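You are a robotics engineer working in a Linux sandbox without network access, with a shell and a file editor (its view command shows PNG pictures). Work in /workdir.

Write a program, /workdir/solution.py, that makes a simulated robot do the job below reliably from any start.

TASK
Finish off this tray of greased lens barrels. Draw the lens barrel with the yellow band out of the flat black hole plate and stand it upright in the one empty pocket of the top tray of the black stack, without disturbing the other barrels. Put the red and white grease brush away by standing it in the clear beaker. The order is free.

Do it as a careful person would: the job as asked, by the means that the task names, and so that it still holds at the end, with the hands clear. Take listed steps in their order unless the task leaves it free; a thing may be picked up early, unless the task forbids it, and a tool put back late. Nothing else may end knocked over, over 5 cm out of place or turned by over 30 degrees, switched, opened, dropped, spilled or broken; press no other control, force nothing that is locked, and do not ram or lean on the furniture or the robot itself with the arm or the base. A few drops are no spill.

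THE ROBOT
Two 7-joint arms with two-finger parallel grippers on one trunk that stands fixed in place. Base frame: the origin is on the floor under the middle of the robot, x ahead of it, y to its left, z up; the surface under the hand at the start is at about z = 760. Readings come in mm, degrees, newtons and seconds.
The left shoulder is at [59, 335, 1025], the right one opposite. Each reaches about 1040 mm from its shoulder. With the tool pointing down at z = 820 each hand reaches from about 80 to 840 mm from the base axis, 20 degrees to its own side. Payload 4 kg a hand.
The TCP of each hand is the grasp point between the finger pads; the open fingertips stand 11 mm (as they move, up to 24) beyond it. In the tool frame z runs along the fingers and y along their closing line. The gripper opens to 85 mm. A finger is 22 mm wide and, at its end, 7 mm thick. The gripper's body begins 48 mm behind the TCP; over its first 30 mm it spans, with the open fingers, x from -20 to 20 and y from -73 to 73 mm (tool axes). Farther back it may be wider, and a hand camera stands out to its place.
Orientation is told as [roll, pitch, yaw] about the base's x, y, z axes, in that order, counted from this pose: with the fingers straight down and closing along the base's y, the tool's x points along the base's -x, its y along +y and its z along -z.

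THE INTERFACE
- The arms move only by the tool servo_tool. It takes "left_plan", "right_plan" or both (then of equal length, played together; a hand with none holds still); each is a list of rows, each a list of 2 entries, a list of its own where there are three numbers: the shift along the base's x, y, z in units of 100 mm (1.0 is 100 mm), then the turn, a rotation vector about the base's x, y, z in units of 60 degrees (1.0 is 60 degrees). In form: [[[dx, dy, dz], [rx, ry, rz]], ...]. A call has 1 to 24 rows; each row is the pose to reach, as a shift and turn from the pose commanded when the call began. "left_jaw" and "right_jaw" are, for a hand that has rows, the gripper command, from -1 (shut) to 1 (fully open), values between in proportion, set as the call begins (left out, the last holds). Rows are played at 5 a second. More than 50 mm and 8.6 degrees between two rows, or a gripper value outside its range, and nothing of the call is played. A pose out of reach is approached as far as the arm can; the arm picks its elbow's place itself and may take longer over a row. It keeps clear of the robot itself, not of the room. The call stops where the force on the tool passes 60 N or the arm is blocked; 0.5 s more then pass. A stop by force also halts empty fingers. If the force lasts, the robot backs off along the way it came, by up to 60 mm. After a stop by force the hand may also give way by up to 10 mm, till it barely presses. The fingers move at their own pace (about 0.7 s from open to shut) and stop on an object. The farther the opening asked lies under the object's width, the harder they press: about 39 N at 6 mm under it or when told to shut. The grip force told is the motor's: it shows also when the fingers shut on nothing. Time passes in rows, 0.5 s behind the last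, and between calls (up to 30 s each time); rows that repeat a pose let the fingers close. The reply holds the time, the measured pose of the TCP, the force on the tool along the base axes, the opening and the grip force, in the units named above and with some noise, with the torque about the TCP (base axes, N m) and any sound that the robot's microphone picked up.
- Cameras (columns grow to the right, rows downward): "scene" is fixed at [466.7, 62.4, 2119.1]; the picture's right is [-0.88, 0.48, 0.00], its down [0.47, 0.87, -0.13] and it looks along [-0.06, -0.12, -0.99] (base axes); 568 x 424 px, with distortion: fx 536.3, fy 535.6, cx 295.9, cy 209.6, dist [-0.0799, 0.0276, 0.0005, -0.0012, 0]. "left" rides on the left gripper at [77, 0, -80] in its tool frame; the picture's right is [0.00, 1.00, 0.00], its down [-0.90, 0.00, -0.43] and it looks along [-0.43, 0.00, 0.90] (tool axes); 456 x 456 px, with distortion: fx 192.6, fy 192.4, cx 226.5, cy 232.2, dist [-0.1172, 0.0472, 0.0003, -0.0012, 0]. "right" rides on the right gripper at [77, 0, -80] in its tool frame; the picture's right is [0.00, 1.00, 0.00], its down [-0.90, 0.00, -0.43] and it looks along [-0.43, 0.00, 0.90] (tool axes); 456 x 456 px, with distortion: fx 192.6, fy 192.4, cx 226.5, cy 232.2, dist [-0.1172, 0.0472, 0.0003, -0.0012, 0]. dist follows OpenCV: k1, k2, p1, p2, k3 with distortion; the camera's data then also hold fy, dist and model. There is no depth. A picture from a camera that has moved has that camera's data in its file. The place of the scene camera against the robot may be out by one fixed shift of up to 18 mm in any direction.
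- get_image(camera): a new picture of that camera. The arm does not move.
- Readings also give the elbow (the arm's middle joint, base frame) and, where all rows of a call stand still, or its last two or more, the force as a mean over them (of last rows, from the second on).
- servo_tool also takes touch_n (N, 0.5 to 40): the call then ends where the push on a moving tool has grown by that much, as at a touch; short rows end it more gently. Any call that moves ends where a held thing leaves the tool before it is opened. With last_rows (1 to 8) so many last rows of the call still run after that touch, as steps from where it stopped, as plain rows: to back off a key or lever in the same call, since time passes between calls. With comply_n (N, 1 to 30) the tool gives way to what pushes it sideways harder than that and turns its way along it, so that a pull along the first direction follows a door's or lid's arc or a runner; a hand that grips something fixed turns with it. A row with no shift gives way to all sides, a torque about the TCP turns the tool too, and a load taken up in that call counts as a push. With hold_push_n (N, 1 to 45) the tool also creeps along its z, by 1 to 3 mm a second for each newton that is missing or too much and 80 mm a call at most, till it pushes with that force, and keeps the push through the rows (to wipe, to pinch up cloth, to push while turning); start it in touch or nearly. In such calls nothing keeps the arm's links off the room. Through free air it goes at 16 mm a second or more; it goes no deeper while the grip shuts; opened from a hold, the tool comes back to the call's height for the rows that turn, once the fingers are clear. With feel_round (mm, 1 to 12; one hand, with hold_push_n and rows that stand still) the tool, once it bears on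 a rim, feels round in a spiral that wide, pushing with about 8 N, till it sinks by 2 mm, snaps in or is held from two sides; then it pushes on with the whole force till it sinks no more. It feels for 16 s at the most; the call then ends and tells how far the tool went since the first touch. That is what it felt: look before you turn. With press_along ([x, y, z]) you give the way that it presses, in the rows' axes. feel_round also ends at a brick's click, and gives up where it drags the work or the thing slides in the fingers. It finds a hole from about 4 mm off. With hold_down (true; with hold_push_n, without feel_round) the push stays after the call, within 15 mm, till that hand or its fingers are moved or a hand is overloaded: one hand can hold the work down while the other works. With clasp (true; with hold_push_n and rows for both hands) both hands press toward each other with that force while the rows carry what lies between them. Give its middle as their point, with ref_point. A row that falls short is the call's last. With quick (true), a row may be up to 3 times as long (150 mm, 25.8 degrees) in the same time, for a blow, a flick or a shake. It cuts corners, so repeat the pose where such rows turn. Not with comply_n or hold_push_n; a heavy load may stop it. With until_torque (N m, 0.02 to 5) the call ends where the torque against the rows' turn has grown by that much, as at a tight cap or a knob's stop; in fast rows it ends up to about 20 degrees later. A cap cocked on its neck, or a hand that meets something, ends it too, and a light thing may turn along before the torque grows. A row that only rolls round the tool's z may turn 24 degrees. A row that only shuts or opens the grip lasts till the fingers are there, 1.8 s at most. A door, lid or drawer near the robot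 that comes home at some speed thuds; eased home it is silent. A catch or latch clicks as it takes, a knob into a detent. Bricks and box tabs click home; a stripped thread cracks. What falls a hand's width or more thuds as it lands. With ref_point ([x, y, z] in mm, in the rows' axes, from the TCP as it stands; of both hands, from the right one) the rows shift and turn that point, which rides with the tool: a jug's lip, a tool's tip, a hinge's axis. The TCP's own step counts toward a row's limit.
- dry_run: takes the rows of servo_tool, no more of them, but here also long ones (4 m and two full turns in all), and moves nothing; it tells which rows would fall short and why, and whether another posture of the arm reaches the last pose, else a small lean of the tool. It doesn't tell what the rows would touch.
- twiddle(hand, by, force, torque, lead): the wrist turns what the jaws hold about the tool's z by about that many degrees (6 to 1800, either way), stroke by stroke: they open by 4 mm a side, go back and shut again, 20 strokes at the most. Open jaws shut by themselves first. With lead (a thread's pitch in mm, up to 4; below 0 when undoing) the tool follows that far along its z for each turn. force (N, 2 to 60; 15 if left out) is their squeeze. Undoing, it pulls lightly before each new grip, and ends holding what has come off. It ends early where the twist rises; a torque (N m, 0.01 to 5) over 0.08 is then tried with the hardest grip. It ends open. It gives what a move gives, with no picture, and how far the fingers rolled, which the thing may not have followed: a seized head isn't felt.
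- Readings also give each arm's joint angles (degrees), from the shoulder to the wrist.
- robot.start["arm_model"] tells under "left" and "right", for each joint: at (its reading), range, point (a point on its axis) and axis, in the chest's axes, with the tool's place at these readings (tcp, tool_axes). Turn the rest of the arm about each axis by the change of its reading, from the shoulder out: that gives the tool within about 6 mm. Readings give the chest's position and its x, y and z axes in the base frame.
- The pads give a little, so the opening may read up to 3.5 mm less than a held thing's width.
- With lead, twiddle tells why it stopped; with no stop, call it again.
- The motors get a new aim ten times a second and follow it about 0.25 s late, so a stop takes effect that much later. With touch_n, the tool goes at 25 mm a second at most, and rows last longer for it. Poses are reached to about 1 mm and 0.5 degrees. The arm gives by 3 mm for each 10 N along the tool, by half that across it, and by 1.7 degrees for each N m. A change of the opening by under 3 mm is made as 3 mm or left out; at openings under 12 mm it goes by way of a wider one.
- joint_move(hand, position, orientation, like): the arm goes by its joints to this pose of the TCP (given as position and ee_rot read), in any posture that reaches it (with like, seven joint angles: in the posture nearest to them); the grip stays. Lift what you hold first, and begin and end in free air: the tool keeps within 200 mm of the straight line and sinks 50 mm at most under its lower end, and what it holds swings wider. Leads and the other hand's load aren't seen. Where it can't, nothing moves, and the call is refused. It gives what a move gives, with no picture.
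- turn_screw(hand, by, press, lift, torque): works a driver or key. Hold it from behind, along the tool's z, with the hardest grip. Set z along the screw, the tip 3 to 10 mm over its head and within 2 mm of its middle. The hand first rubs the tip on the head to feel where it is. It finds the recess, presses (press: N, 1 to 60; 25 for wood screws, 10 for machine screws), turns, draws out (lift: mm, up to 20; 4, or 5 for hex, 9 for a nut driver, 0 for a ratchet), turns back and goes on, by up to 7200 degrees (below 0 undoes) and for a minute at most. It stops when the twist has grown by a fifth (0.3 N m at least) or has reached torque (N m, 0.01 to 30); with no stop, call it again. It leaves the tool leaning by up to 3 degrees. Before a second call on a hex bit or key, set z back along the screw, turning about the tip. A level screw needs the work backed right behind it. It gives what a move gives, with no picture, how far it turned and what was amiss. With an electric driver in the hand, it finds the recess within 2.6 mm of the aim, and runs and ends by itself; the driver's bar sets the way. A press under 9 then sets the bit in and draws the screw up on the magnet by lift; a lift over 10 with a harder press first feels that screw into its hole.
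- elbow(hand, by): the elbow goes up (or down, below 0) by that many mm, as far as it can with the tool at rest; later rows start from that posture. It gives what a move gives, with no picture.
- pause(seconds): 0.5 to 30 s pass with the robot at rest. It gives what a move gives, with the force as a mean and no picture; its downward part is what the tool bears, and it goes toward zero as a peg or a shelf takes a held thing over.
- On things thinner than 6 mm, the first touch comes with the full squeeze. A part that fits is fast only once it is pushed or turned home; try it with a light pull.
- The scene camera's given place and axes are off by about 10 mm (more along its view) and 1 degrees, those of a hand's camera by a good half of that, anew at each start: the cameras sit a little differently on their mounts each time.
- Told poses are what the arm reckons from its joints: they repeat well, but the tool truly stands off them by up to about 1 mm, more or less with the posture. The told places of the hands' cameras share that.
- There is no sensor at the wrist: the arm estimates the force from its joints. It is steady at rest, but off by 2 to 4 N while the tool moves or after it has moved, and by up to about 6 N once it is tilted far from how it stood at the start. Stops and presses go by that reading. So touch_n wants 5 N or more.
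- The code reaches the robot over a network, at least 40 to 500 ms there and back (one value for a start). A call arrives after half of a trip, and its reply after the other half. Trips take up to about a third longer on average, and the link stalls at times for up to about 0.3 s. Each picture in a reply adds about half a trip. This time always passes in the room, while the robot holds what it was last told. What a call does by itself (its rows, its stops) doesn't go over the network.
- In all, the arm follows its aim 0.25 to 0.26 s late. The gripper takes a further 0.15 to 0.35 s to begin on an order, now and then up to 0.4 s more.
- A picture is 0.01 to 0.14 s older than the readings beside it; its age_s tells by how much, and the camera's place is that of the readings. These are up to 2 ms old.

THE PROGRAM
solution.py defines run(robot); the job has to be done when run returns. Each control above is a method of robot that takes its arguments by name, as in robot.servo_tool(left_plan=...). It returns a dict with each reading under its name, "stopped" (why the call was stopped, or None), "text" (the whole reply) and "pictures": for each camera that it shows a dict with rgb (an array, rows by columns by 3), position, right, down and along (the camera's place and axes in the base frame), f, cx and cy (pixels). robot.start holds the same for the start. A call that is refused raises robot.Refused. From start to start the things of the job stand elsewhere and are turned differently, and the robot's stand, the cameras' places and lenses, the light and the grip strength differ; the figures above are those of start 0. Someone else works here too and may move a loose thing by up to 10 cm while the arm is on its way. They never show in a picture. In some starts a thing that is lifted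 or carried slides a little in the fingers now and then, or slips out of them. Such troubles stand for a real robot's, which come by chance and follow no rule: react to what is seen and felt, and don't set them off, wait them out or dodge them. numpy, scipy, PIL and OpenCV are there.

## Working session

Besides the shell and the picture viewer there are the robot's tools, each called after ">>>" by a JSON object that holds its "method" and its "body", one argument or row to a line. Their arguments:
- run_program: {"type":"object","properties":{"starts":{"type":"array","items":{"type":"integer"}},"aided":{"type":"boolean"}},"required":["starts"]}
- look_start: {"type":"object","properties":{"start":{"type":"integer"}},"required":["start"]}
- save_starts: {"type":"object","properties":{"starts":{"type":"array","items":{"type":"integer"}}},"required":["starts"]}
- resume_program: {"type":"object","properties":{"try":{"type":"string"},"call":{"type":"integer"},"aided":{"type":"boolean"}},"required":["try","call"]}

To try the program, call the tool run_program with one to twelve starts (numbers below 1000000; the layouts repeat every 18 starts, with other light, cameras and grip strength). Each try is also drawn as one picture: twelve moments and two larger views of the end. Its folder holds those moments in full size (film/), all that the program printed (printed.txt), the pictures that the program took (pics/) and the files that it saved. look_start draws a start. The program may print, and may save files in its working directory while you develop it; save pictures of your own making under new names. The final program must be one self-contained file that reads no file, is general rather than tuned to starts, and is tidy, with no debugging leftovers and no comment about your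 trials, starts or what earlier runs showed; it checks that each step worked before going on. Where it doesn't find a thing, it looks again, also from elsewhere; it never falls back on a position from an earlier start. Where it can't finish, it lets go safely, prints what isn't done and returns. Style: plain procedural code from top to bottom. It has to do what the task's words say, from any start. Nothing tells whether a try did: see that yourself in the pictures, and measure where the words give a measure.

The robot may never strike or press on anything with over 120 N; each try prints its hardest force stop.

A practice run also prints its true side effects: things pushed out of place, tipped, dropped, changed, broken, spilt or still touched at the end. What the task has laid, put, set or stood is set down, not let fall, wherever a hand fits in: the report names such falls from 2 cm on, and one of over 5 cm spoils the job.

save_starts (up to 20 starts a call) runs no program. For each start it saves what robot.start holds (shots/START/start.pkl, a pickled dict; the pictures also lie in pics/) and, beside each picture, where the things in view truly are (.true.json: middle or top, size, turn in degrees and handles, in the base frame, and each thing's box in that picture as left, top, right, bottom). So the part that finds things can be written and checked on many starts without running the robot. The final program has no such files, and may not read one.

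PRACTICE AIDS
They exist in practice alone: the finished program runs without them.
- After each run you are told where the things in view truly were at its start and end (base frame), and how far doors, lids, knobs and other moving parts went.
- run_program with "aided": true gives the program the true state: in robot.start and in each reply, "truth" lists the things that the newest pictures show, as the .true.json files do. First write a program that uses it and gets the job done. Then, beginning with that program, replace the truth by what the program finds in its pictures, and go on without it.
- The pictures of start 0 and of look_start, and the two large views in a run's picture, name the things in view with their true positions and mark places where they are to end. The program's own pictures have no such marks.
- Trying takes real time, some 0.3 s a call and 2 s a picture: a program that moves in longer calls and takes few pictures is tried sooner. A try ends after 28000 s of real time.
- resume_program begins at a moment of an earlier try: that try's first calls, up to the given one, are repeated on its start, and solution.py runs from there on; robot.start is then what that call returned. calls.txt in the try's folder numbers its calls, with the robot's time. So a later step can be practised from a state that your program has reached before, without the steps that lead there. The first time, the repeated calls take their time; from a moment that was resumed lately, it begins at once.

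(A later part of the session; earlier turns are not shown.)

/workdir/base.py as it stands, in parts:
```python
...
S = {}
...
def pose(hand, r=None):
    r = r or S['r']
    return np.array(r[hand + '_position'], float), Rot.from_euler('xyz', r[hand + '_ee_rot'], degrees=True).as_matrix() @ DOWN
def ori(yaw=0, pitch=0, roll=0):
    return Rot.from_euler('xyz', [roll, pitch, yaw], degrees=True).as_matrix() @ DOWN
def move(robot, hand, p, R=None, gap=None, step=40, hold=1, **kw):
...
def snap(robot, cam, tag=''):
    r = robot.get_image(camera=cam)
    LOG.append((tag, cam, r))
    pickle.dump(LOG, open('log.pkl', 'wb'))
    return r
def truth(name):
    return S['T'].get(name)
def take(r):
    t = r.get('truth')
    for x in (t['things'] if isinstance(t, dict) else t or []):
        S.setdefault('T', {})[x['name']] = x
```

View /workdir/v/a.png

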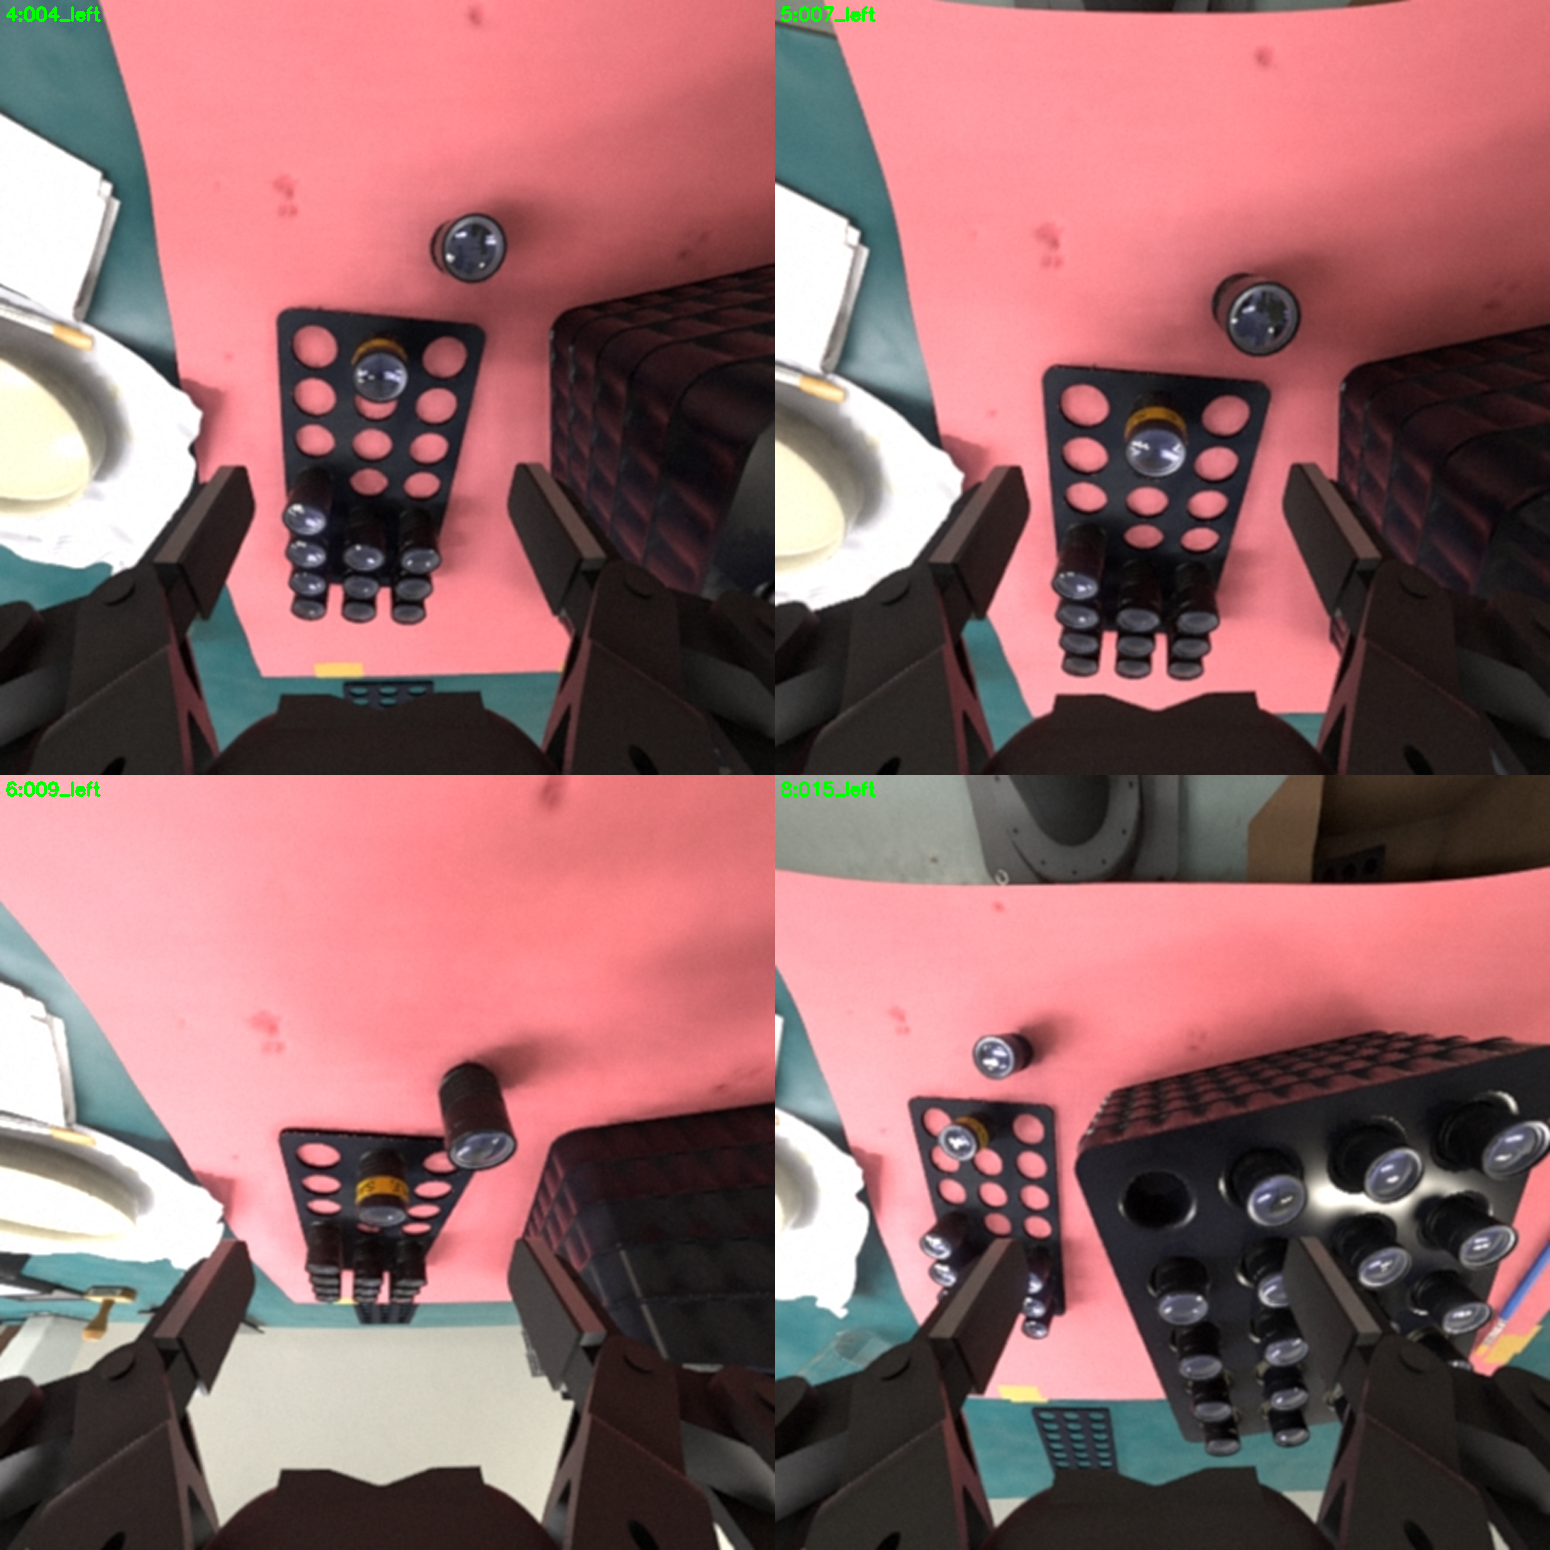

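View /workdir/v/b.png

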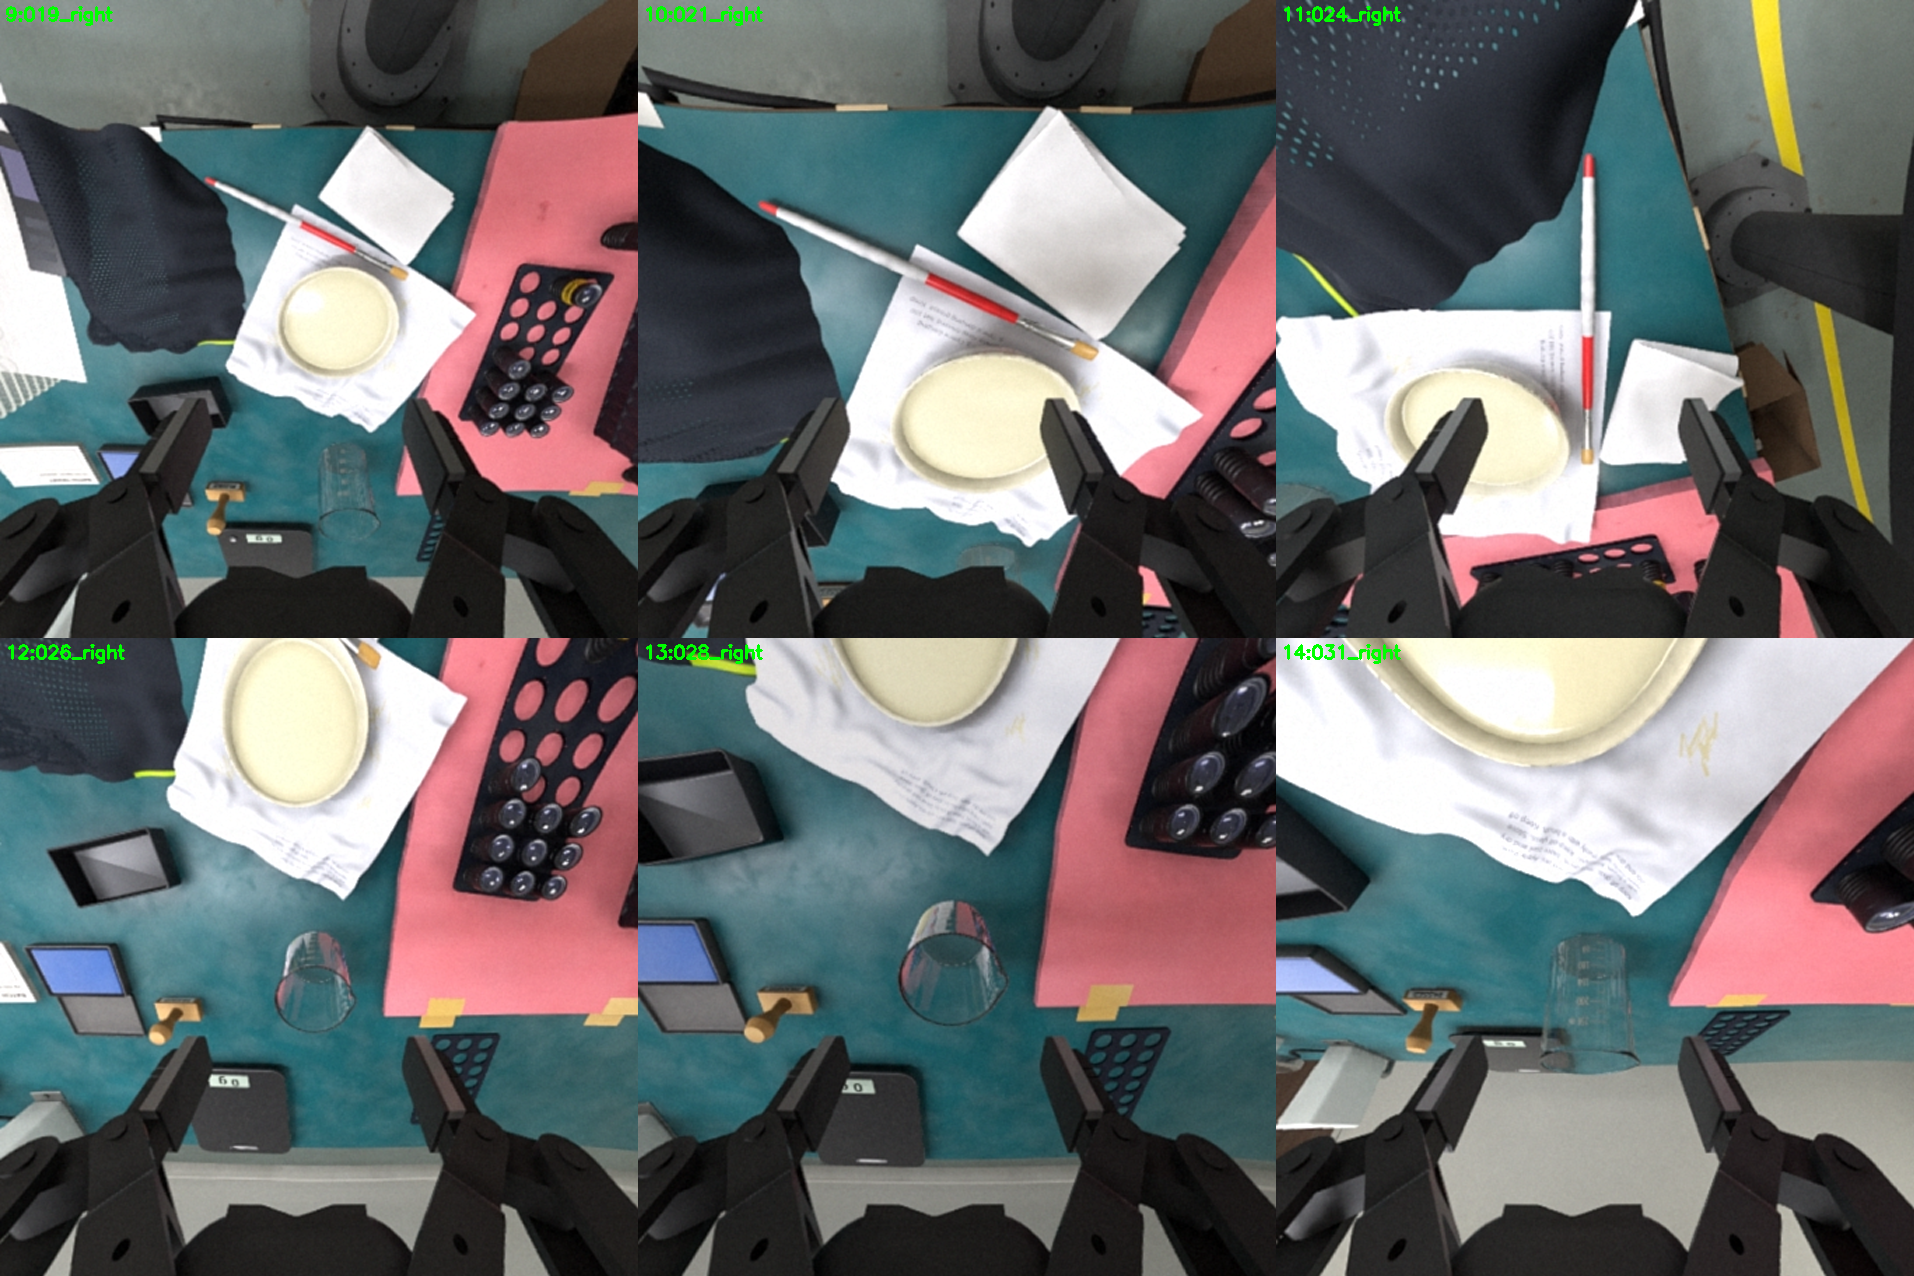

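```bash
cd /workdir; python3 -c "
import pickle
L=pickle.load(open('runs/003_start1/log.pkl','rb'))
seen={}
for tag,cam,r in L:
    for t in r['truth']:
        k=(t['name'],tuple(t.get('centre',t.get('top'))))
        if k not in seen:
            seen[k]=1
            print(cam,{a:b for a,b in t.items() if a!='box'})
print(L[0][2]['taken'], L[0][2]['pictures'].keys())
"; grep -n "780" runs/003_start1/printed.txt
```

```text
left {'name': 'sample lens barrel', 'centre': [484.0, 44.0, 790.0], 'size': [24.0, 24.0, 36.0], 'yaw': -90.0, 'tilt': 0, 'foot_top_z': [772.0, 808.0]}
left {'name': 'front right pocket', 'top': [488.0, 167.0, 854.0], 'size': [28.0, 28.0], 'yaw': -77.0}
left {'name': 'grease brush', 'centre': [434.0, -211.0, 764.0], 'size': [210.0, 9.0, 8.0], 'yaw': 65.0, 'tilt': 0, 'foot_top_z': [760.0, 769.0]}
left {'name': 'beaker', 'top': [750.0, -170.0, 764.0], 'size': [47.0, 47.0], 'yaw': -90.0}
left {'name': 'lens barrel', 'centre': [533.0, 178.0, 872.0], 'size': [24.0, 24.0, 36.0], 'yaw': -90.0, 'tilt': 0, 'foot_top_z': [854.0, 890.0]}
left {'name': 'lens barrel', 'centre': [564.0, 3.0, 790.0], 'size': [24.0, 24.0, 36.0], 'yaw': -6.0, 'tilt': 0, 'foot_top_z': [772.0, 808.0]}
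left {'name': 'lens barrel', 'centre': [578.0, 188.0, 872.0], 'size': [24.0, 24.0, 36.0], 'yaw': -90.0, 'tilt': 0, 'foot_top_z': [854.0, 890.0]}
left {'name': 'lens barrel', 'centre': [595.0, 34.0, 790.0], 'size': [24.0, 24.0, 36.0], 'yaw': -99.0, 'tilt': 0, 'foot_top_z': [772.0, 808.0]}
left {'name': 'lens barrel', 'centre': [598.0, 67.0, 790.0], 'size': [24.0, 24.0, 36.0], 'yaw': 67.0, 'tilt': 0, 'foot_top_z': [772.0, 808.0]}
left {'name': 'lens barrel', 'centre': [592.0, 1.0, 790.0], 'size': [24.0, 24.0, 36.0], 'yaw': -127.0, 'tilt': 0, 'foot_top_z': [772.0, 808.0]}
left {'name': 'lower hole plate', 'centre': [567.0, 36.0, 774.0], 'size': [103.0, 205.0, 4.0], 'yaw': -95.0, 'tilt': 0, 'foot_top_z': [772.0, 776.0]}
left {'name': 'lens barrel', 'centre': [434.0, 78.0, 790.0], 'size': [24.0, 24.0, 36.0], 'yaw': -150.0, 'tilt': 0, 'foot_top_z': [772.0, 808.0]}
left {'name': 'lens barrel', 'centre': [623.0, 31.0, 790.0], 'size': [24.0, 24.0, 36.0], 'yaw': 51.0, 'tilt': 0, 'foot_top_z': [772.0, 808.0]}
left {'name': 'lens barrel', 'centre': [478.0, 211.0, 872.0], 'size': [24.0, 24.0, 36.0], 'yaw': -90.0, 'tilt': 0, 'foot_top_z': [854.0, 890.0]}
left {'name': 'lens barrel', 'centre': [626.0, 64.0, 790.0], 'size': [24.0, 24.0, 36.0], 'yaw': -146.0, 'tilt': 0, 'foot_top_z': [772.0, 808.0]}
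left {'name': 'lens barrel', 'centre': [619.0, -2.0, 790.0], 'size': [24.0, 24.0, 36.0], 'yaw': 87.0, 'tilt': 0, 'foot_top_z': [772.0, 808.0]}
left {'name': 'lens barrel', 'centre': [650.0, 29.0, 790.0], 'size': [24.0, 24.0, 36.0], 'yaw': -68.0, 'tilt': 0, 'foot_top_z': [772.0, 808.0]}
left {'name': 'lens barrel', 'centre': [523.0, 222.0, 872.0], 'size': [24.0, 24.0, 36.0], 'yaw': -90.0, 'tilt': 0, 'foot_top_z': [854.0, 890.0]}
left {'name': 'lens barrel', 'centre': [568.0, 232.0, 872.0], 'size': [24.0, 24.0, 36.0], 'yaw': -90.0, 'tilt': 0, 'foot_top_z': [854.0, 890.0]}
left {'name': 'greased lens barrel', 'centre': [622.0, 198.0, 872.0], 'size': [24.0, 24.0, 36.0], 'yaw': -137.0, 'tilt': 0, 'foot_top_z': [854.0, 890.0]}
left {'name': 'lens barrel', 'centre': [513.0, 265.0, 872.0], 'size': [24.0, 24.0, 36.0], 'yaw': -90.0, 'tilt': 0, 'foot_top_z': [854.0, 890.0]}
left {'name': 'top blister tray', 'centre': [562.0, 253.0, 862.0], 'size': [198.0, 248.0, 20.0], 'yaw': -77.0, 'tilt': 0, 'foot_top_z': [852.0, 872.0]}
left {'name': 'lens barrel', 'centre': [468.0, 255.0, 872.0], 'size': [24.0, 24.0, 36.0], 'yaw': -90.0, 'tilt': 0, 'foot_top_z': [854.0, 890.0]}
left {'name': 'greased lens barrel', 'centre': [612.0, 242.0, 872.0], 'size': [24.0, 24.0, 36.0], 'yaw': -8.0, 'tilt': 0, 'foot_top_z': [854.0, 890.0]}
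left {'name': 'lens barrel', 'centre': [558.0, 276.0, 872.0], 'size': [24.0, 24.0, 36.0], 'yaw': -90.0, 'tilt': 0, 'foot_top_z': [854.0, 890.0]}
left {'name': 'stacked blister tray', 'centre': [562.0, 253.0, 842.0], 'size': [198.0, 248.0, 20.0], 'yaw': -77.0, 'tilt': 0, 'foot_top_z': [832.0, 852.0]}
left {'name': 'lens barrel', 'centre': [458.0, 299.0, 872.0], 'size': [24.0, 24.0, 36.0], 'yaw': -90.0, 'tilt': 0, 'foot_top_z': [854.0, 890.0]}
right {'name': 'grease dish', 'centre': [527.0, -186.0, 773.0], 'size': [123.0, 120.0, 25.0], 'yaw': -90.0, 'tilt': 0, 'foot_top_z': [760.0, 785.0]}
right {'name': 'white wrapping paper', 'centre': [547.0, -180.0, 768.0], 'corners': [[675.0, -141.0, 781.0], [510.0, -48.0, 788.0], [412.0, -227.0, 760.0], [582.0, -310.0, 772.0]], 'top_z': 789.0, 'own_corners': [[510.0, -48.0, 788.0], [412.0, -227.0, 760.0], [582.0, -310.0, 772.0], [675.0, -141.0, 781.0]], 'lies_open': 0.96}
right {'name': 'folded white wipe', 'centre': [407.0, -141.0, 765.0], 'corners': [[468.0, -120.0, 763.0], [404.0, -79.0, 762.0], [349.0, -165.0, 761.0], [406.0, -205.0, 761.0]], 'top_z': 789.0, 'own_corners': [[411.0, -79.0, 761.0], [404.0, -79.0, 762.0], [400.0, -81.0, 763.0], [411.0, -83.0, 764.0]], 'lies_open': 0.28}
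right {'name': 'black mesh dust cover', 'centre': [462.0, -371.0, 794.0], 'corners': [[554.0, -278.0, 762.0], [359.0, -335.0, 805.0], [354.0, -424.0, 799.0], [556.0, -470.0, 765.0]], 'top_z': 828.0, 'own_corners': [[397.0, -328.0, 762.0], [358.0, -426.0, 763.0], [556.0, -470.0, 765.0], [554.0, -278.0, 762.0]], 'lies_open': 0.65}
right {'name': 'lens barrel', 'centre': [503.0, 309.0, 872.0], 'size': [24.0, 24.0, 36.0], 'yaw': -90.0, 'tilt': 0, 'foot_top_z': [854.0, 890.0]}
right {'name': 'lens barrel', 'centre': [548.0, 320.0, 872.0], 'size': [24.0, 24.0, 36.0], 'yaw': -90.0, 'tilt': 0, 'foot_top_z': [854.0, 890.0]}
right {'name': 'earthing lead', 'centre': [338.0, -190.0, 717.0], 'corners': [[337.0, -350.0, 746.0], [337.0, -27.0, 724.0], [337.0, -27.0, 724.0], [337.0, -350.0, 746.0]], 'top_z': 746.0}
right {'name': 'black parts box', 'centre': [640.0, -375.0, 775.0], 'size': [110.0, 60.0, 30.0], 'yaw': -80.0, 'tilt': 0, 'foot_top_z': [760.0, 790.0]}
right {'name': 'loupe case lid', 'centre': [415.0, -467.0, 771.0], 'handles': [[362.0, -453.0, 771.0]], 'moves': 'turns', 'axis': [0.24, 0.97, -0.01], 'pivot': [472.0, -481.0, 771.0], 'now': -0.0, 'shut_open': [0.0, 100.0]}
right {'name': 'lab beaker', 'centre': [750.0, -168.0, 807.0], 'size': [75.0, 71.0, 95.0], 'yaw': -90.0, 'tilt': 0, 'foot_top_z': [760.0, 855.0]}
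right {'name': 'lens barrel', 'centre': [647.0, -4.0, 790.0], 'size': [24.0, 24.0, 36.0], 'yaw': 110.0, 'tilt': 0, 'foot_top_z': [772.0, 808.0]}
right {'name': 'passed stamp', 'centre': [820.0, -350.0, 794.0], 'size': [58.0, 28.0, 68.0], 'yaw': -90.0, 'tilt': 0, 'foot_top_z': [760.0, 828.0]}
 dict_keys(['left'])
36:move right [ 780. -170.  900.] -> [744.8, -170.8, 933.4] [0.1, -0.2, 0.0] F [0.5, 0.2, 1.1] gap 85.3 0.0 None t 28.3 []
```

View /workdir/runs/003_start1/film.png

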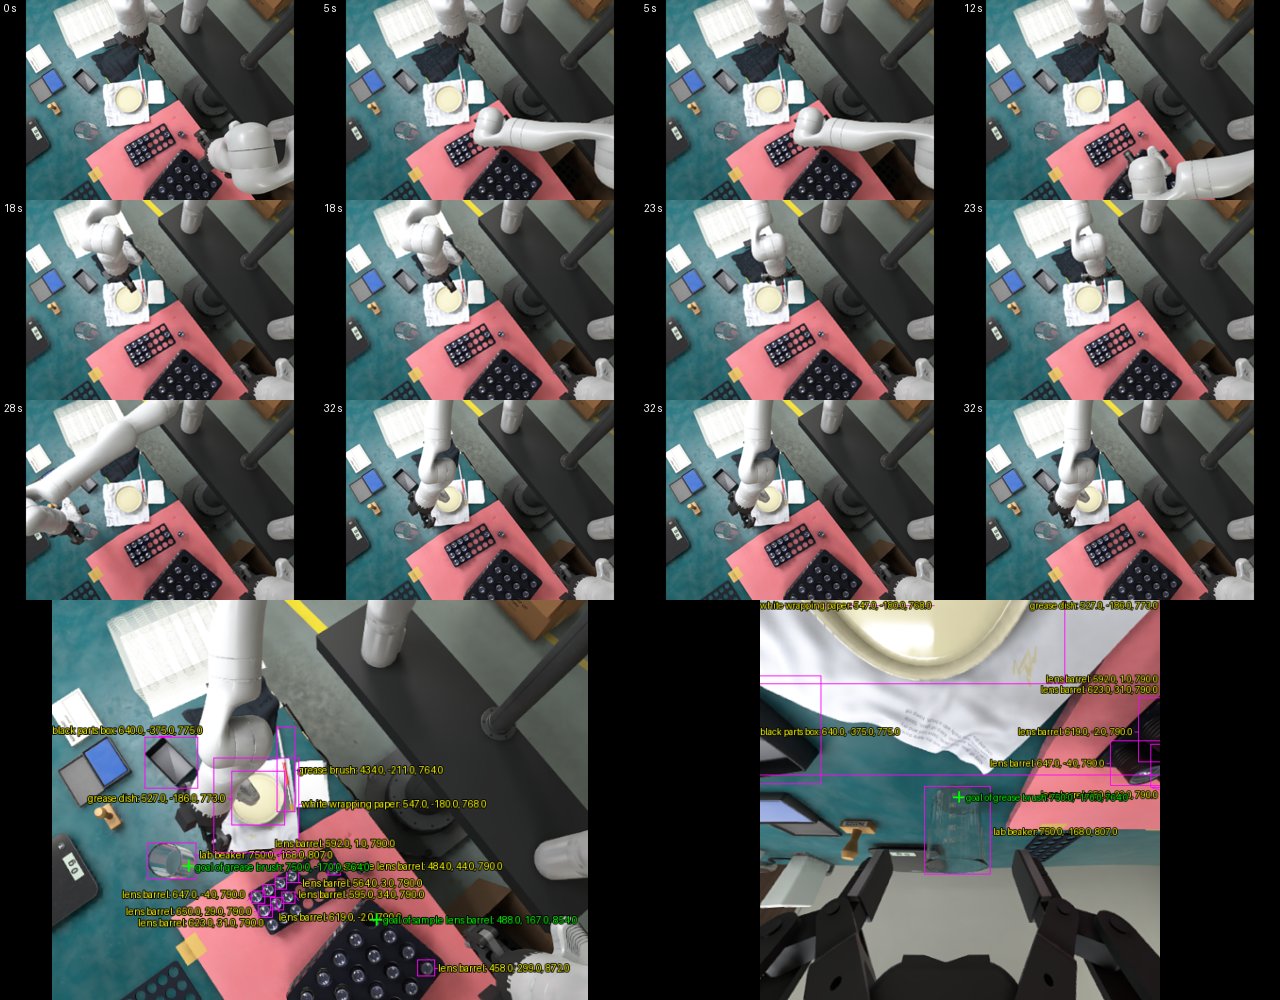

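```bash
cd /workdir; cat > aid1.py <<'E'
def look(robot, cam, names):
    r = snap(robot, cam); take(r)
    for t in r['truth']:
        if t['name'] in names: print('   T', t['name'], t.get('centre', t.get('top')), t.get('yaw'), t.get('tilt'), t.get('foot_top_z'))
    return r
def barrel(robot):
    N = ['sample lens barrel', 'front right pocket', 'lower hole plate']
    b = np.array(truth('sample lens barrel')['centre']); k = np.array(truth('front right pocket')['top'])
    move(robot, 'left', [b[0]+20, b[1], 950], gap=40); look(robot, 'left', N)
    b = np.array(truth('sample lens barrel')['centre'])
    move(robot, 'left', [b[0], b[1], 850]); look(robot, 'left', N)
    b = np.array(truth('sample lens barrel')['centre'])
    move(robot, 'left', [b[0], b[1], 815], touch_n=8); look(robot, 'left', N)
    move(robot, 'left', pose('left')[0], gap=15, hold=5); look(robot, 'left', N)
    move(robot, 'left', [b[0], b[1], 835], step=3); look(robot, 'left', N)
    move(robot, 'left', [b[0], b[1], 960])
    move(robot, 'left', [k[0], k[1], 960]); look(robot, 'left', N)
    k = np.array(truth('front right pocket')['top'])
    move(robot, 'left', [k[0], k[1], 922]); look(robot, 'left', N)
    move(robot, 'left', [k[0], k[1], 892], step=3, touch_n=6); look(robot, 'left', N)
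    move(robot, 'left', pose('left')[0], gap=34, hold=5); look(robot, 'left', N)
    move(robot, 'left', [k[0], k[1], 960]); look(robot, 'left', N)
    move(robot, 'left', [420, 250, 1100], gap=85)
def brush(robot):
    N = ['grease brush', 'beaker', 'lab beaker']
    t = truth('grease brush'); c = np.array(t['centre']); yaw = t['yaw']
    u = np.array([np.cos(np.radians(yaw)), np.sin(np.radians(yaw)), 0])
    g = c - 42 * u
    move(robot, 'right', [g[0], g[1], 900], ori(yaw), gap=26); look(robot, 'right', N)
    move(robot, 'right', [g[0], g[1], 810]); look(robot, 'right', N)
    t = truth('grease brush'); c = np.array(t['centre']); yaw = t['yaw']
    u = np.array([np.cos(np.radians(yaw)), np.sin(np.radians(yaw)), 0])
    g = c - 42 * u
    move(robot, 'right', [g[0], g[1], 810], ori(yaw))
    move(robot, 'right', [g[0], g[1], 775], step=3, touch_n=6)
    p = pose('right')[0]
    move(robot, 'right', p + [0, 0, 3]); look(robot, 'right', N)
    move(robot, 'right', pose('right')[0], gap=0, hold=5); look(robot, 'right', N)
    move(robot, 'right', [g[0], g[1], 830], step=10); look(robot, 'right', N)
    move(robot, 'right', [g[0], g[1], 1000])
    be = np.array(truth('beaker')['top'])
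    az = np.degrees(np.arctan2(be[1] + 335, be[0] - 59)) + 10
    a = np.array([np.cos(np.radians(az)), np.sin(np.radians(az)), 0])
    move(robot, 'right', [500, -250, 1050], ori(az + 180)); print(S['r']['text'])
    move(robot, 'right', be - 100 * a + [0, 0, 290], ori(az + 180, 70)); look(robot, 'right', N); print(S['r']['text'])
    be = np.array(truth('beaker')['top'])
    foot = np.array([-147, 0, 20.])
    R = ori(az + 180, 80)
    move(robot, 'right', be + [0, 0, 110] - R @ foot, R); look(robot, 'right', N); look(robot, 'scene', N)
    move(robot, 'right', be + [0, 0, 40] - R @ foot, R)
    R = ori(az + 180, 62)
    move(robot, 'right', be - 22 * a + [0, 0, 10] - R @ foot, R); look(robot, 'right', N); print(S['r']['text'])
    move(robot, 'left', be + [-60, 200, 170], ori(-50, -40)); look(robot, 'left', N)
    move(robot, 'right', be - 22 * a + [0, 0, -5] - R @ foot, R, step=2, touch_n=5); look(robot, 'left', N)
    move(robot, 'right', pose('right')[0], gap=40, hold=5); look(robot, 'left', N)
    move(robot, 'right', pose('right')[0] - 80 * R[:, 2]); look(robot, 'left', N); look(robot, 'right', N)
    robot.pause(seconds=5); look(robot, 'left', N)
def run(robot):
    S['r'] = robot.start
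    take(robot.start)
    barrel(robot)
    brush(robot)
E
cat base.py aid1.py > solution.py
```

```text
(no output)
```

>>> {"method": "run_program", "body": {
  "starts": [1],
  "aided": true
}}

```text
start 1: the program crashed; ended at 56 s after 47 calls; force stops 0; side effects: brush is still touched; picture: runs/004_start1/film.png
truly, at the start (base frame, mm): sample lens barrel middle [484.0, 44.0, 790.0], turned -90.0 degrees; front right pocket top [488.0, 167.0, 854.0], turned -77.0 degrees; grease brush middle [434.0, -211.0, 764.0], turned 65.0 degrees; beaker top [750.0, -170.0, 764.0], turned -90.0 degrees; lens barrel middle [478.0, 211.0, 872.0], turned -90.0 degrees; lens barrel middle [468.0, 255.0, 872.0], turned -90.0 degrees; lens barrel middle [533.0, 178.0, 872.0], turned -90.0 degrees; lens barrel middle [523.0, 222.0, 872.0], turned -90.0 degrees; lens barrel middle [513.0, 265.0, 872.0], turned -90.0 degrees; lens barrel middle [458.0, 299.0, 872.0], turned -90.0 degrees; lens barrel middle [578.0, 188.0, 872.0], turned -90.0 degrees; lens barrel middle [568.0, 232.0, 872.0], turned -90.0 degrees; lens barrel middle [503.0, 309.0, 872.0], turned -90.0 degrees; lens barrel middle [558.0, 276.0, 872.0], turned -90.0 degrees; top blister tray middle [562.0, 253.0, 862.0], turned -77.0 degrees; lens barrel middle [548.0, 320.0, 872.0], turned -90.0 degrees
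truly, at the end (base frame, mm): sample lens barrel middle [488.0, 167.0, 872.0], turned -90.0 degrees; front right pocket top [488.0, 167.0, 854.0], turned -77.0 degrees; grease brush middle [435.0, -204.0, 982.0], turned 81.0 degrees; beaker top [750.0, -170.0, 764.0], turned -90.0 degrees; lens barrel middle [650.0, 29.0, 790.0], turned -68.0 degrees; lens barrel middle [653.0, 61.0, 790.0], turned 154.0 degrees; lens barrel middle [647.0, -4.0, 790.0], turned 110.0 degrees; lens barrel middle [623.0, 31.0, 790.0], turned 51.0 degrees; lens barrel middle [626.0, 64.0, 790.0], turned -146.0 degrees; lens barrel middle [619.0, -2.0, 790.0], turned 87.0 degrees; lens barrel middle [595.0, 34.0, 790.0], turned -99.0 degrees; lens barrel middle [598.0, 67.0, 790.0], turned 67.0 degrees; lens barrel middle [592.0, 1.0, 790.0], turned -127.0 degrees; greased lens barrel middle [667.0, 208.0, 872.0], turned 8.0 degrees; lens barrel middle [564.0, 3.0, 790.0], turned -6.0 degrees; lower hole plate middle [567.0, 36.0, 774.0], turned -95.0 degrees
truly, parts that move: loupe case lid turns from 0 (shut) to 100 (open) degrees: -0 at the start, -0 to -0 on the way, -0 at the end
978.0, 987.0]
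   T beaker [750.0, -170.0, 764.0] -90.0 None None
move right [ 755.3 -167.7  952.2] -> [426.5, -247.1, 1005.0] [-1.1, 0.5, 81.4] F [1.1, 0.5, 0.4] gap 8.3 20.8 None t 50.9 []
move right [ 776.9 -158.3  913.2] -> [427.1, -246.4, 1004.1] [-1.8, 0.3, 81.4] F [1.9, -1.4, 0.9] gap 8.3 21.0 None t 51.8 []
   T grease brush [435.0, -204.0, 982.0] 81.0 2 [977.0, 986.0]
   T beaker [750.0, -170.0, 764.0] -90.0 None None
time_s: 51.8
left_position: [419.8, 250.3, 1100.0]
left_ee_rot: [0.3, 0.3, 0.0]
left_wrist_force: [1.2, -1.0, -0.3]
left_ft_torque: [0.15, 0.13, 0.18]
left_finger_gap: 85.3
left_grasp_force: 0.1
left_joint angles: [-15.0, 10.2, -33.3, 87.1, 5.8, 84.7, 161.5]
left_elbow: [126.9, 354.0, 1440.1]
right_position: [427.1, -246.4, 1004.1]
right_ee_rot: [-1.8, 0.3, 81.4]
right_wrist_force: [1.9, -1.4, 0.9]
right_ft_torque: [0.13, 0.33, -0.04]
right_finger_gap: 8.3
right_grasp_force: 21.0
right_joint angles: [-26.8, 70.8, -123.4, 101.1, 63.8, 117.0, 175.3]
right_elbow: [405.9, -521.9, 1168.1]
right hand out of reach, approached as far as the arm can: row 1 (row 1: joint 6, 7 at its end (1 is at the shoulder); short by 21.0 mm and 7.0 degrees)
right joints allow a turn about the tool's z of: [360.0, 0.0]
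chest position: [-0.1, 0.0, 1024.7]
chest axes: [[1.0, 0.0, 0.0], [0.0, 1.0, 0.0], [0.0, 0.0, 1.0]]
move left [690.  30. 934.] -> [690.0, 30.3, 933.7] [-0.3, -39.9, -49.7] F [0.4, -1.0, -0.5] gap 85.3 0.0 None t 55.1 []
   T grease brush [435.0, -204.0, 982.0] 81.0 1 [977.0, 986.0]
   T beaker [750.0, -170.0, 764.0] -90.0 None None
Traceback (most recent call last):
  File "solution.py", line 97, in run
    brush(robot)
    ~~~~~^^^^^^^
  File "solution.py", line 89, in brush
    move(robot, 'right', be - 22 * a + [0, 0, -5] - R @ foot, R, step=2, touch_n=5); look(robot, 'left', N)
    ~~~~^^^^^^^^^^^^^^^^^^^^^^^^^^^^^^^^^^^^^^^^^^^^^^^^^^^^^^^^^^^^^^^^^^^^^^^^^^^
  File "solution.py", line 22, in move
    S['r'] = r = robot.servo_tool(**a, **kw)
                 ~~~~~~~~~~~~~~~~^^^^^^^^^^^
Refused: the rows must be a list of 1 to 24 entries
```

```bash
cd /workdir; sed -n 1,200p runs/004_start1/printed.txt | grep -v "^left_\|^right_\|chest" | cut -c1-220 | head -90
```

```text
move left [504.  44. 950.] -> [503.9, 43.9, 949.9] [0.1, 0.3, 0.0] F [0.8, 0.2, 0.7] gap 39.6 0.0 None t 2.0 []
   T sample lens barrel [484.0, 44.0, 790.0] -90.0 0 [772.0, 808.0]
   T front right pocket [488.0, 167.0, 854.0] -77.0 None None
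   T lower hole plate [567.0, 36.0, 774.0] -95.0 0 [772.0, 776.0]
move left [484.  44. 850.] -> [483.9, 44.0, 849.8] [0.0, 0.2, 0.0] F [1.7, 0.2, 0.1] gap 39.6 0.1 None t 3.9 []
   T sample lens barrel [484.0, 44.0, 790.0] -90.0 0 [772.0, 808.0]
   T front right pocket [488.0, 167.0, 854.0] -77.0 None None
   T lower hole plate [567.0, 36.0, 774.0] -95.0 0 [772.0, 776.0]
move left [484.  44. 815.] -> [484.1, 44.1, 814.9] [0.0, 0.3, 0.0] F [2.2, -0.4, 1.7] gap 39.6 0.0 None t 6.5 []
   T sample lens barrel [484.0, 44.0, 790.0] -90.0 0 [772.0, 808.0]
   T front right pocket [488.0, 167.0, 854.0] -77.0 None None
   T lower hole plate [567.0, 36.0, 774.0] -95.0 0 [772.0, 776.0]
move left [484.1  44.1 814.9] -> [484.2, 44.0, 815.3] [0.0, 0.2, 0.0] F [2.4, -0.6, 1.8] gap 24.1 17.0 None t 9.4 []
   T sample lens barrel [484.0, 44.0, 790.0] -90.0 0 [772.0, 808.0]
   T front right pocket [488.0, 167.0, 854.0] -77.0 None None
   T lower hole plate [567.0, 36.0, 774.0] -95.0 0 [772.0, 776.0]
move left [484.  44. 835.] -> [483.8, 43.8, 835.4] [0.0, 0.2, 0.0] F [0.7, -1.2, -0.6] gap 24.1 17.0 None t 12.1 []
   T sample lens barrel [483.0, 44.0, 810.0] -90.0 0 [792.0, 828.0]
   T front right pocket [488.0, 167.0, 854.0] -77.0 None None
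   T lower hole plate [567.0, 36.0, 774.0] -95.0 0 [772.0, 776.0]
move left [484.  44. 960.] -> [484.1, 44.9, 959.5] [0.0, 0.3, 0.0] F [1.5, -1.1, -0.1] gap 24.1 16.4 None t 14.1 []
move left [488. 167. 960.] -> [487.7, 166.6, 960.0] [0.0, 0.2, 0.0] F [0.9, -2.1, -0.6] gap 24.1 17.0 None t 15.8 []
   T sample lens barrel [487.0, 166.0, 935.0] -90.0 0 [917.0, 953.0]
   T front right pocket [488.0, 167.0, 854.0] -77.0 None None
move left [488. 167. 922.] -> [488.2, 166.6, 922.0] [0.0, 0.2, 0.0] F [0.0, -1.1, 2.0] gap 24.1 16.9 None t 17.4 []
   T sample lens barrel [488.0, 167.0, 897.0] -90.0 0 [879.0, 915.0]
   T front right pocket [488.0, 167.0, 854.0] -77.0 None None
move left [488. 167. 892.] -> [488.1, 167.0, 897.3] [0.0, 0.2, 0.0] F [0.6, -0.4, 2.0] gap 24.1 16.8 stopped in row 12 (left hand): the force on the tool changed by as much as was asked; the commanded pose now lies on th
   T sample lens barrel [488.0, 167.0, 872.0] -90.0 0 [854.0, 890.0]
   T front right pocket [488.0, 167.0, 854.0] -77.0 None None
move left [488.1 167.  897.3] -> [488.2, 167.0, 897.3] [0.0, 0.2, 0.0] F [0.8, -0.4, 1.1] gap 33.8 0.0 None t 23.6 []
   T sample lens barrel [488.0, 167.0, 872.0] -90.0 0 [854.0, 890.0]
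   T front right pocket [488.0, 167.0, 854.0] -77.0 None None
move left [488. 167. 960.] -> [488.0, 167.1, 959.9] [0.0, 0.2, 0.0] F [0.6, -2.8, -0.2] gap 33.8 0.1 None t 25.3 []
   T sample lens barrel [488.0, 167.0, 872.0] -90.0 0 [854.0, 890.0]
   T front right pocket [488.0, 167.0, 854.0] -77.0 None None
move left [ 420  250 1100] -> [419.9, 250.4, 1099.9] [0.2, 0.2, 0.0] F [-0.8, -3.4, 0.7] gap 85.3 0.0 None t 27.6 []
move right [ 416.3 -249.1  900. ] -> [416.1, -249.3, 900.1] [0.2, 0.1, 65.2] F [1.5, 0.3, 1.4] gap 25.9 0.1 None t 30.4 []
   T grease brush [434.0, -211.0, 764.0] 65.0 0 [760.0, 769.0]
   T beaker [750.0, -170.0, 764.0] -90.0 None None
move right [ 416.3 -249.1  810. ] -> [415.8, -248.4, 810.0] [0.1, 0.1, 65.1] F [-1.1, -0.2, 0.1] gap 25.9 0.1 None t 32.3 []
   T grease brush [434.0, -211.0, 764.0] 65.0 0 [760.0, 769.0]
   T beaker [750.0, -170.0, 764.0] -90.0 None None
move right [ 416.3 -249.1  810. ] -> [416.9, -249.1, 810.3] [0.1, 0.1, 65.1] F [-0.3, -0.6, -0.3] gap 25.9 0.0 None t 33.9 []
move right [ 416.3 -249.1  775. ] -> [416.5, -249.5, 783.7] [0.1, 0.1, 65.1] F [-0.5, 1.1, 0.5] gap 25.9 0.1 stopped in row 11 (right hand): the force on the tool changed by as much as was asked; the commanded pose now l
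move right [ 416.5 -249.5  786.7] -> [416.4, -249.6, 786.7] [0.1, 0.1, 65.1] F [-0.7, 1.6, 1.1] gap 25.9 0.0 None t 37.9 []
   T grease brush [434.0, -211.0, 764.0] 65.0 0 [760.0, 769.0]
   T beaker [750.0, -170.0, 764.0] -90.0 None None
move right [ 416.4 -249.6  786.7] -> [416.3, -249.5, 786.6] [0.1, 0.1, 65.1] F [-0.7, 1.5, 1.1] gap 8.3 20.7 None t 40.9 []
   T grease brush [435.0, -211.0, 764.0] 65.0 0 [760.0, 769.0]
   T beaker [750.0, -170.0, 764.0] -90.0 None None
move right [ 416.3 -249.1  830. ] -> [416.4, -248.7, 830.0] [0.1, 0.1, 65.1] F [0.4, 1.7, 1.3] gap 8.3 20.6 None t 43.2 []
   T grease brush [435.0, -210.0, 808.0] 65.0 0 [804.0, 812.0]
   T beaker [750.0, -170.0, 764.0] -90.0 None None
move right [ 416.3 -249.1 1000. ] -> [416.5, -249.3, 1000.7] [-0.1, -0.1, 65.1] F [0.9, 0.1, 0.3] gap 8.3 20.9 None t 45.6 []
move right [ 500 -250 1050] -> [425.6, -249.4, 1005.2] [-0.2, 0.1, 80.4] F [0.2, 0.9, 0.4] gap 8.3 21.1 None t 47.0 []
time_s: 47.0
right hand out of reach, approached as far as the arm can: row 3 (row 3: joint 6, 7 at its end (1 is at the shoulder); short by 6.0 mm and 7.0 degrees)
right joints allow a turn about the tool's z of: [360.0, 0.0]
move right [ 658.2 -209.8 1054. ] -> [425.6, -248.7, 1005.5] [-0.2, 0.1, 80.9] F [0.2, 0.8, 0.3] gap 8.3 20.6 None t 48.0 []
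   T grease brush [433.0, -207.0, 983.0] 81.0 0 [979.0, 987.0]
   T beaker [750.0, -170.0, 764.0] -90.0 None None
time_s: 48.0
right hand out of reach, approached as far as the arm can: row 1 (row 1: joint 6, 7 at its end (1 is at the shoulder); short by 14.0 mm and 7.0 degrees)
right joints allow a turn about the tool's z of: [360.0, 0.0]
move right [ 755.3 -167.7 1022.2] -> [426.1, -248.1, 1005.2] [-0.7, 0.3, 80.9] F [1.8, 1.5, -0.1] gap 8.3 21.0 None t 49.3 []
   T grease brush [434.0, -206.0, 983.0] 81.0 0 [978.0, 987.0]
   T beaker [750.0, -170.0, 764.0] -90.0 None None
   T grease brush [434.0, -206.0, 983.0] 81.0 0 [978.0, 987.0]
   T beaker [750.0, -170.0, 764.0] -90.0 None None
move right [ 755.3 -167.7  952.2] -> [426.5, -247.1, 1005.0] [-1.1, 0.5, 81.4] F [1.1, 0.5, 0.4] gap 8.3 20.8 None t 50.9 []
move right [ 776.9 -158.3  913.2] -> [427.1, -246.4, 1004.1] [-1.8, 0.3, 81.4] F [1.9, -1.4, 0.9] gap 8.3 21.0 None t 51.8 []
   T grease brush [435.0, -204.0, 982.0] 81.0 2 [977.0, 986.0]
   T beaker [750.0, -170.0, 764.0] -90.0 None None
time_s: 51.8
right hand out of reach, approached as far as the arm can: row 1 (row 1: joint 6, 7 at its end (1 is at the shoulder); short by 21.0 mm and 7.0 degrees)
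right joints allow a turn about the tool's z of: [360.0, 0.0]
move left [690.  30. 934.] -> [690.0, 30.3, 933.7] [-0.3, -39.9, -49.7] F [0.4, -1.0, -0.5] gap 85.3 0.0 None t 55.1 []
   T grease brush [435.0, -204.0, 982.0] 81.0 1 [977.0, 986.0]
   T beaker [750.0, -170.0, 764.0] -90.0 None None
Traceback (most recent call last):
  File "solution.py", line 97, in run
    brush(robot)
    ~~~~~^^^^^^^
  File "solution.py", line 89, in brush
    move(robot, 'right', be - 22 * a + [0, 0, -5] - R @ foot, R, step=2, touch_n=5); look(robot, 'left', N)
```

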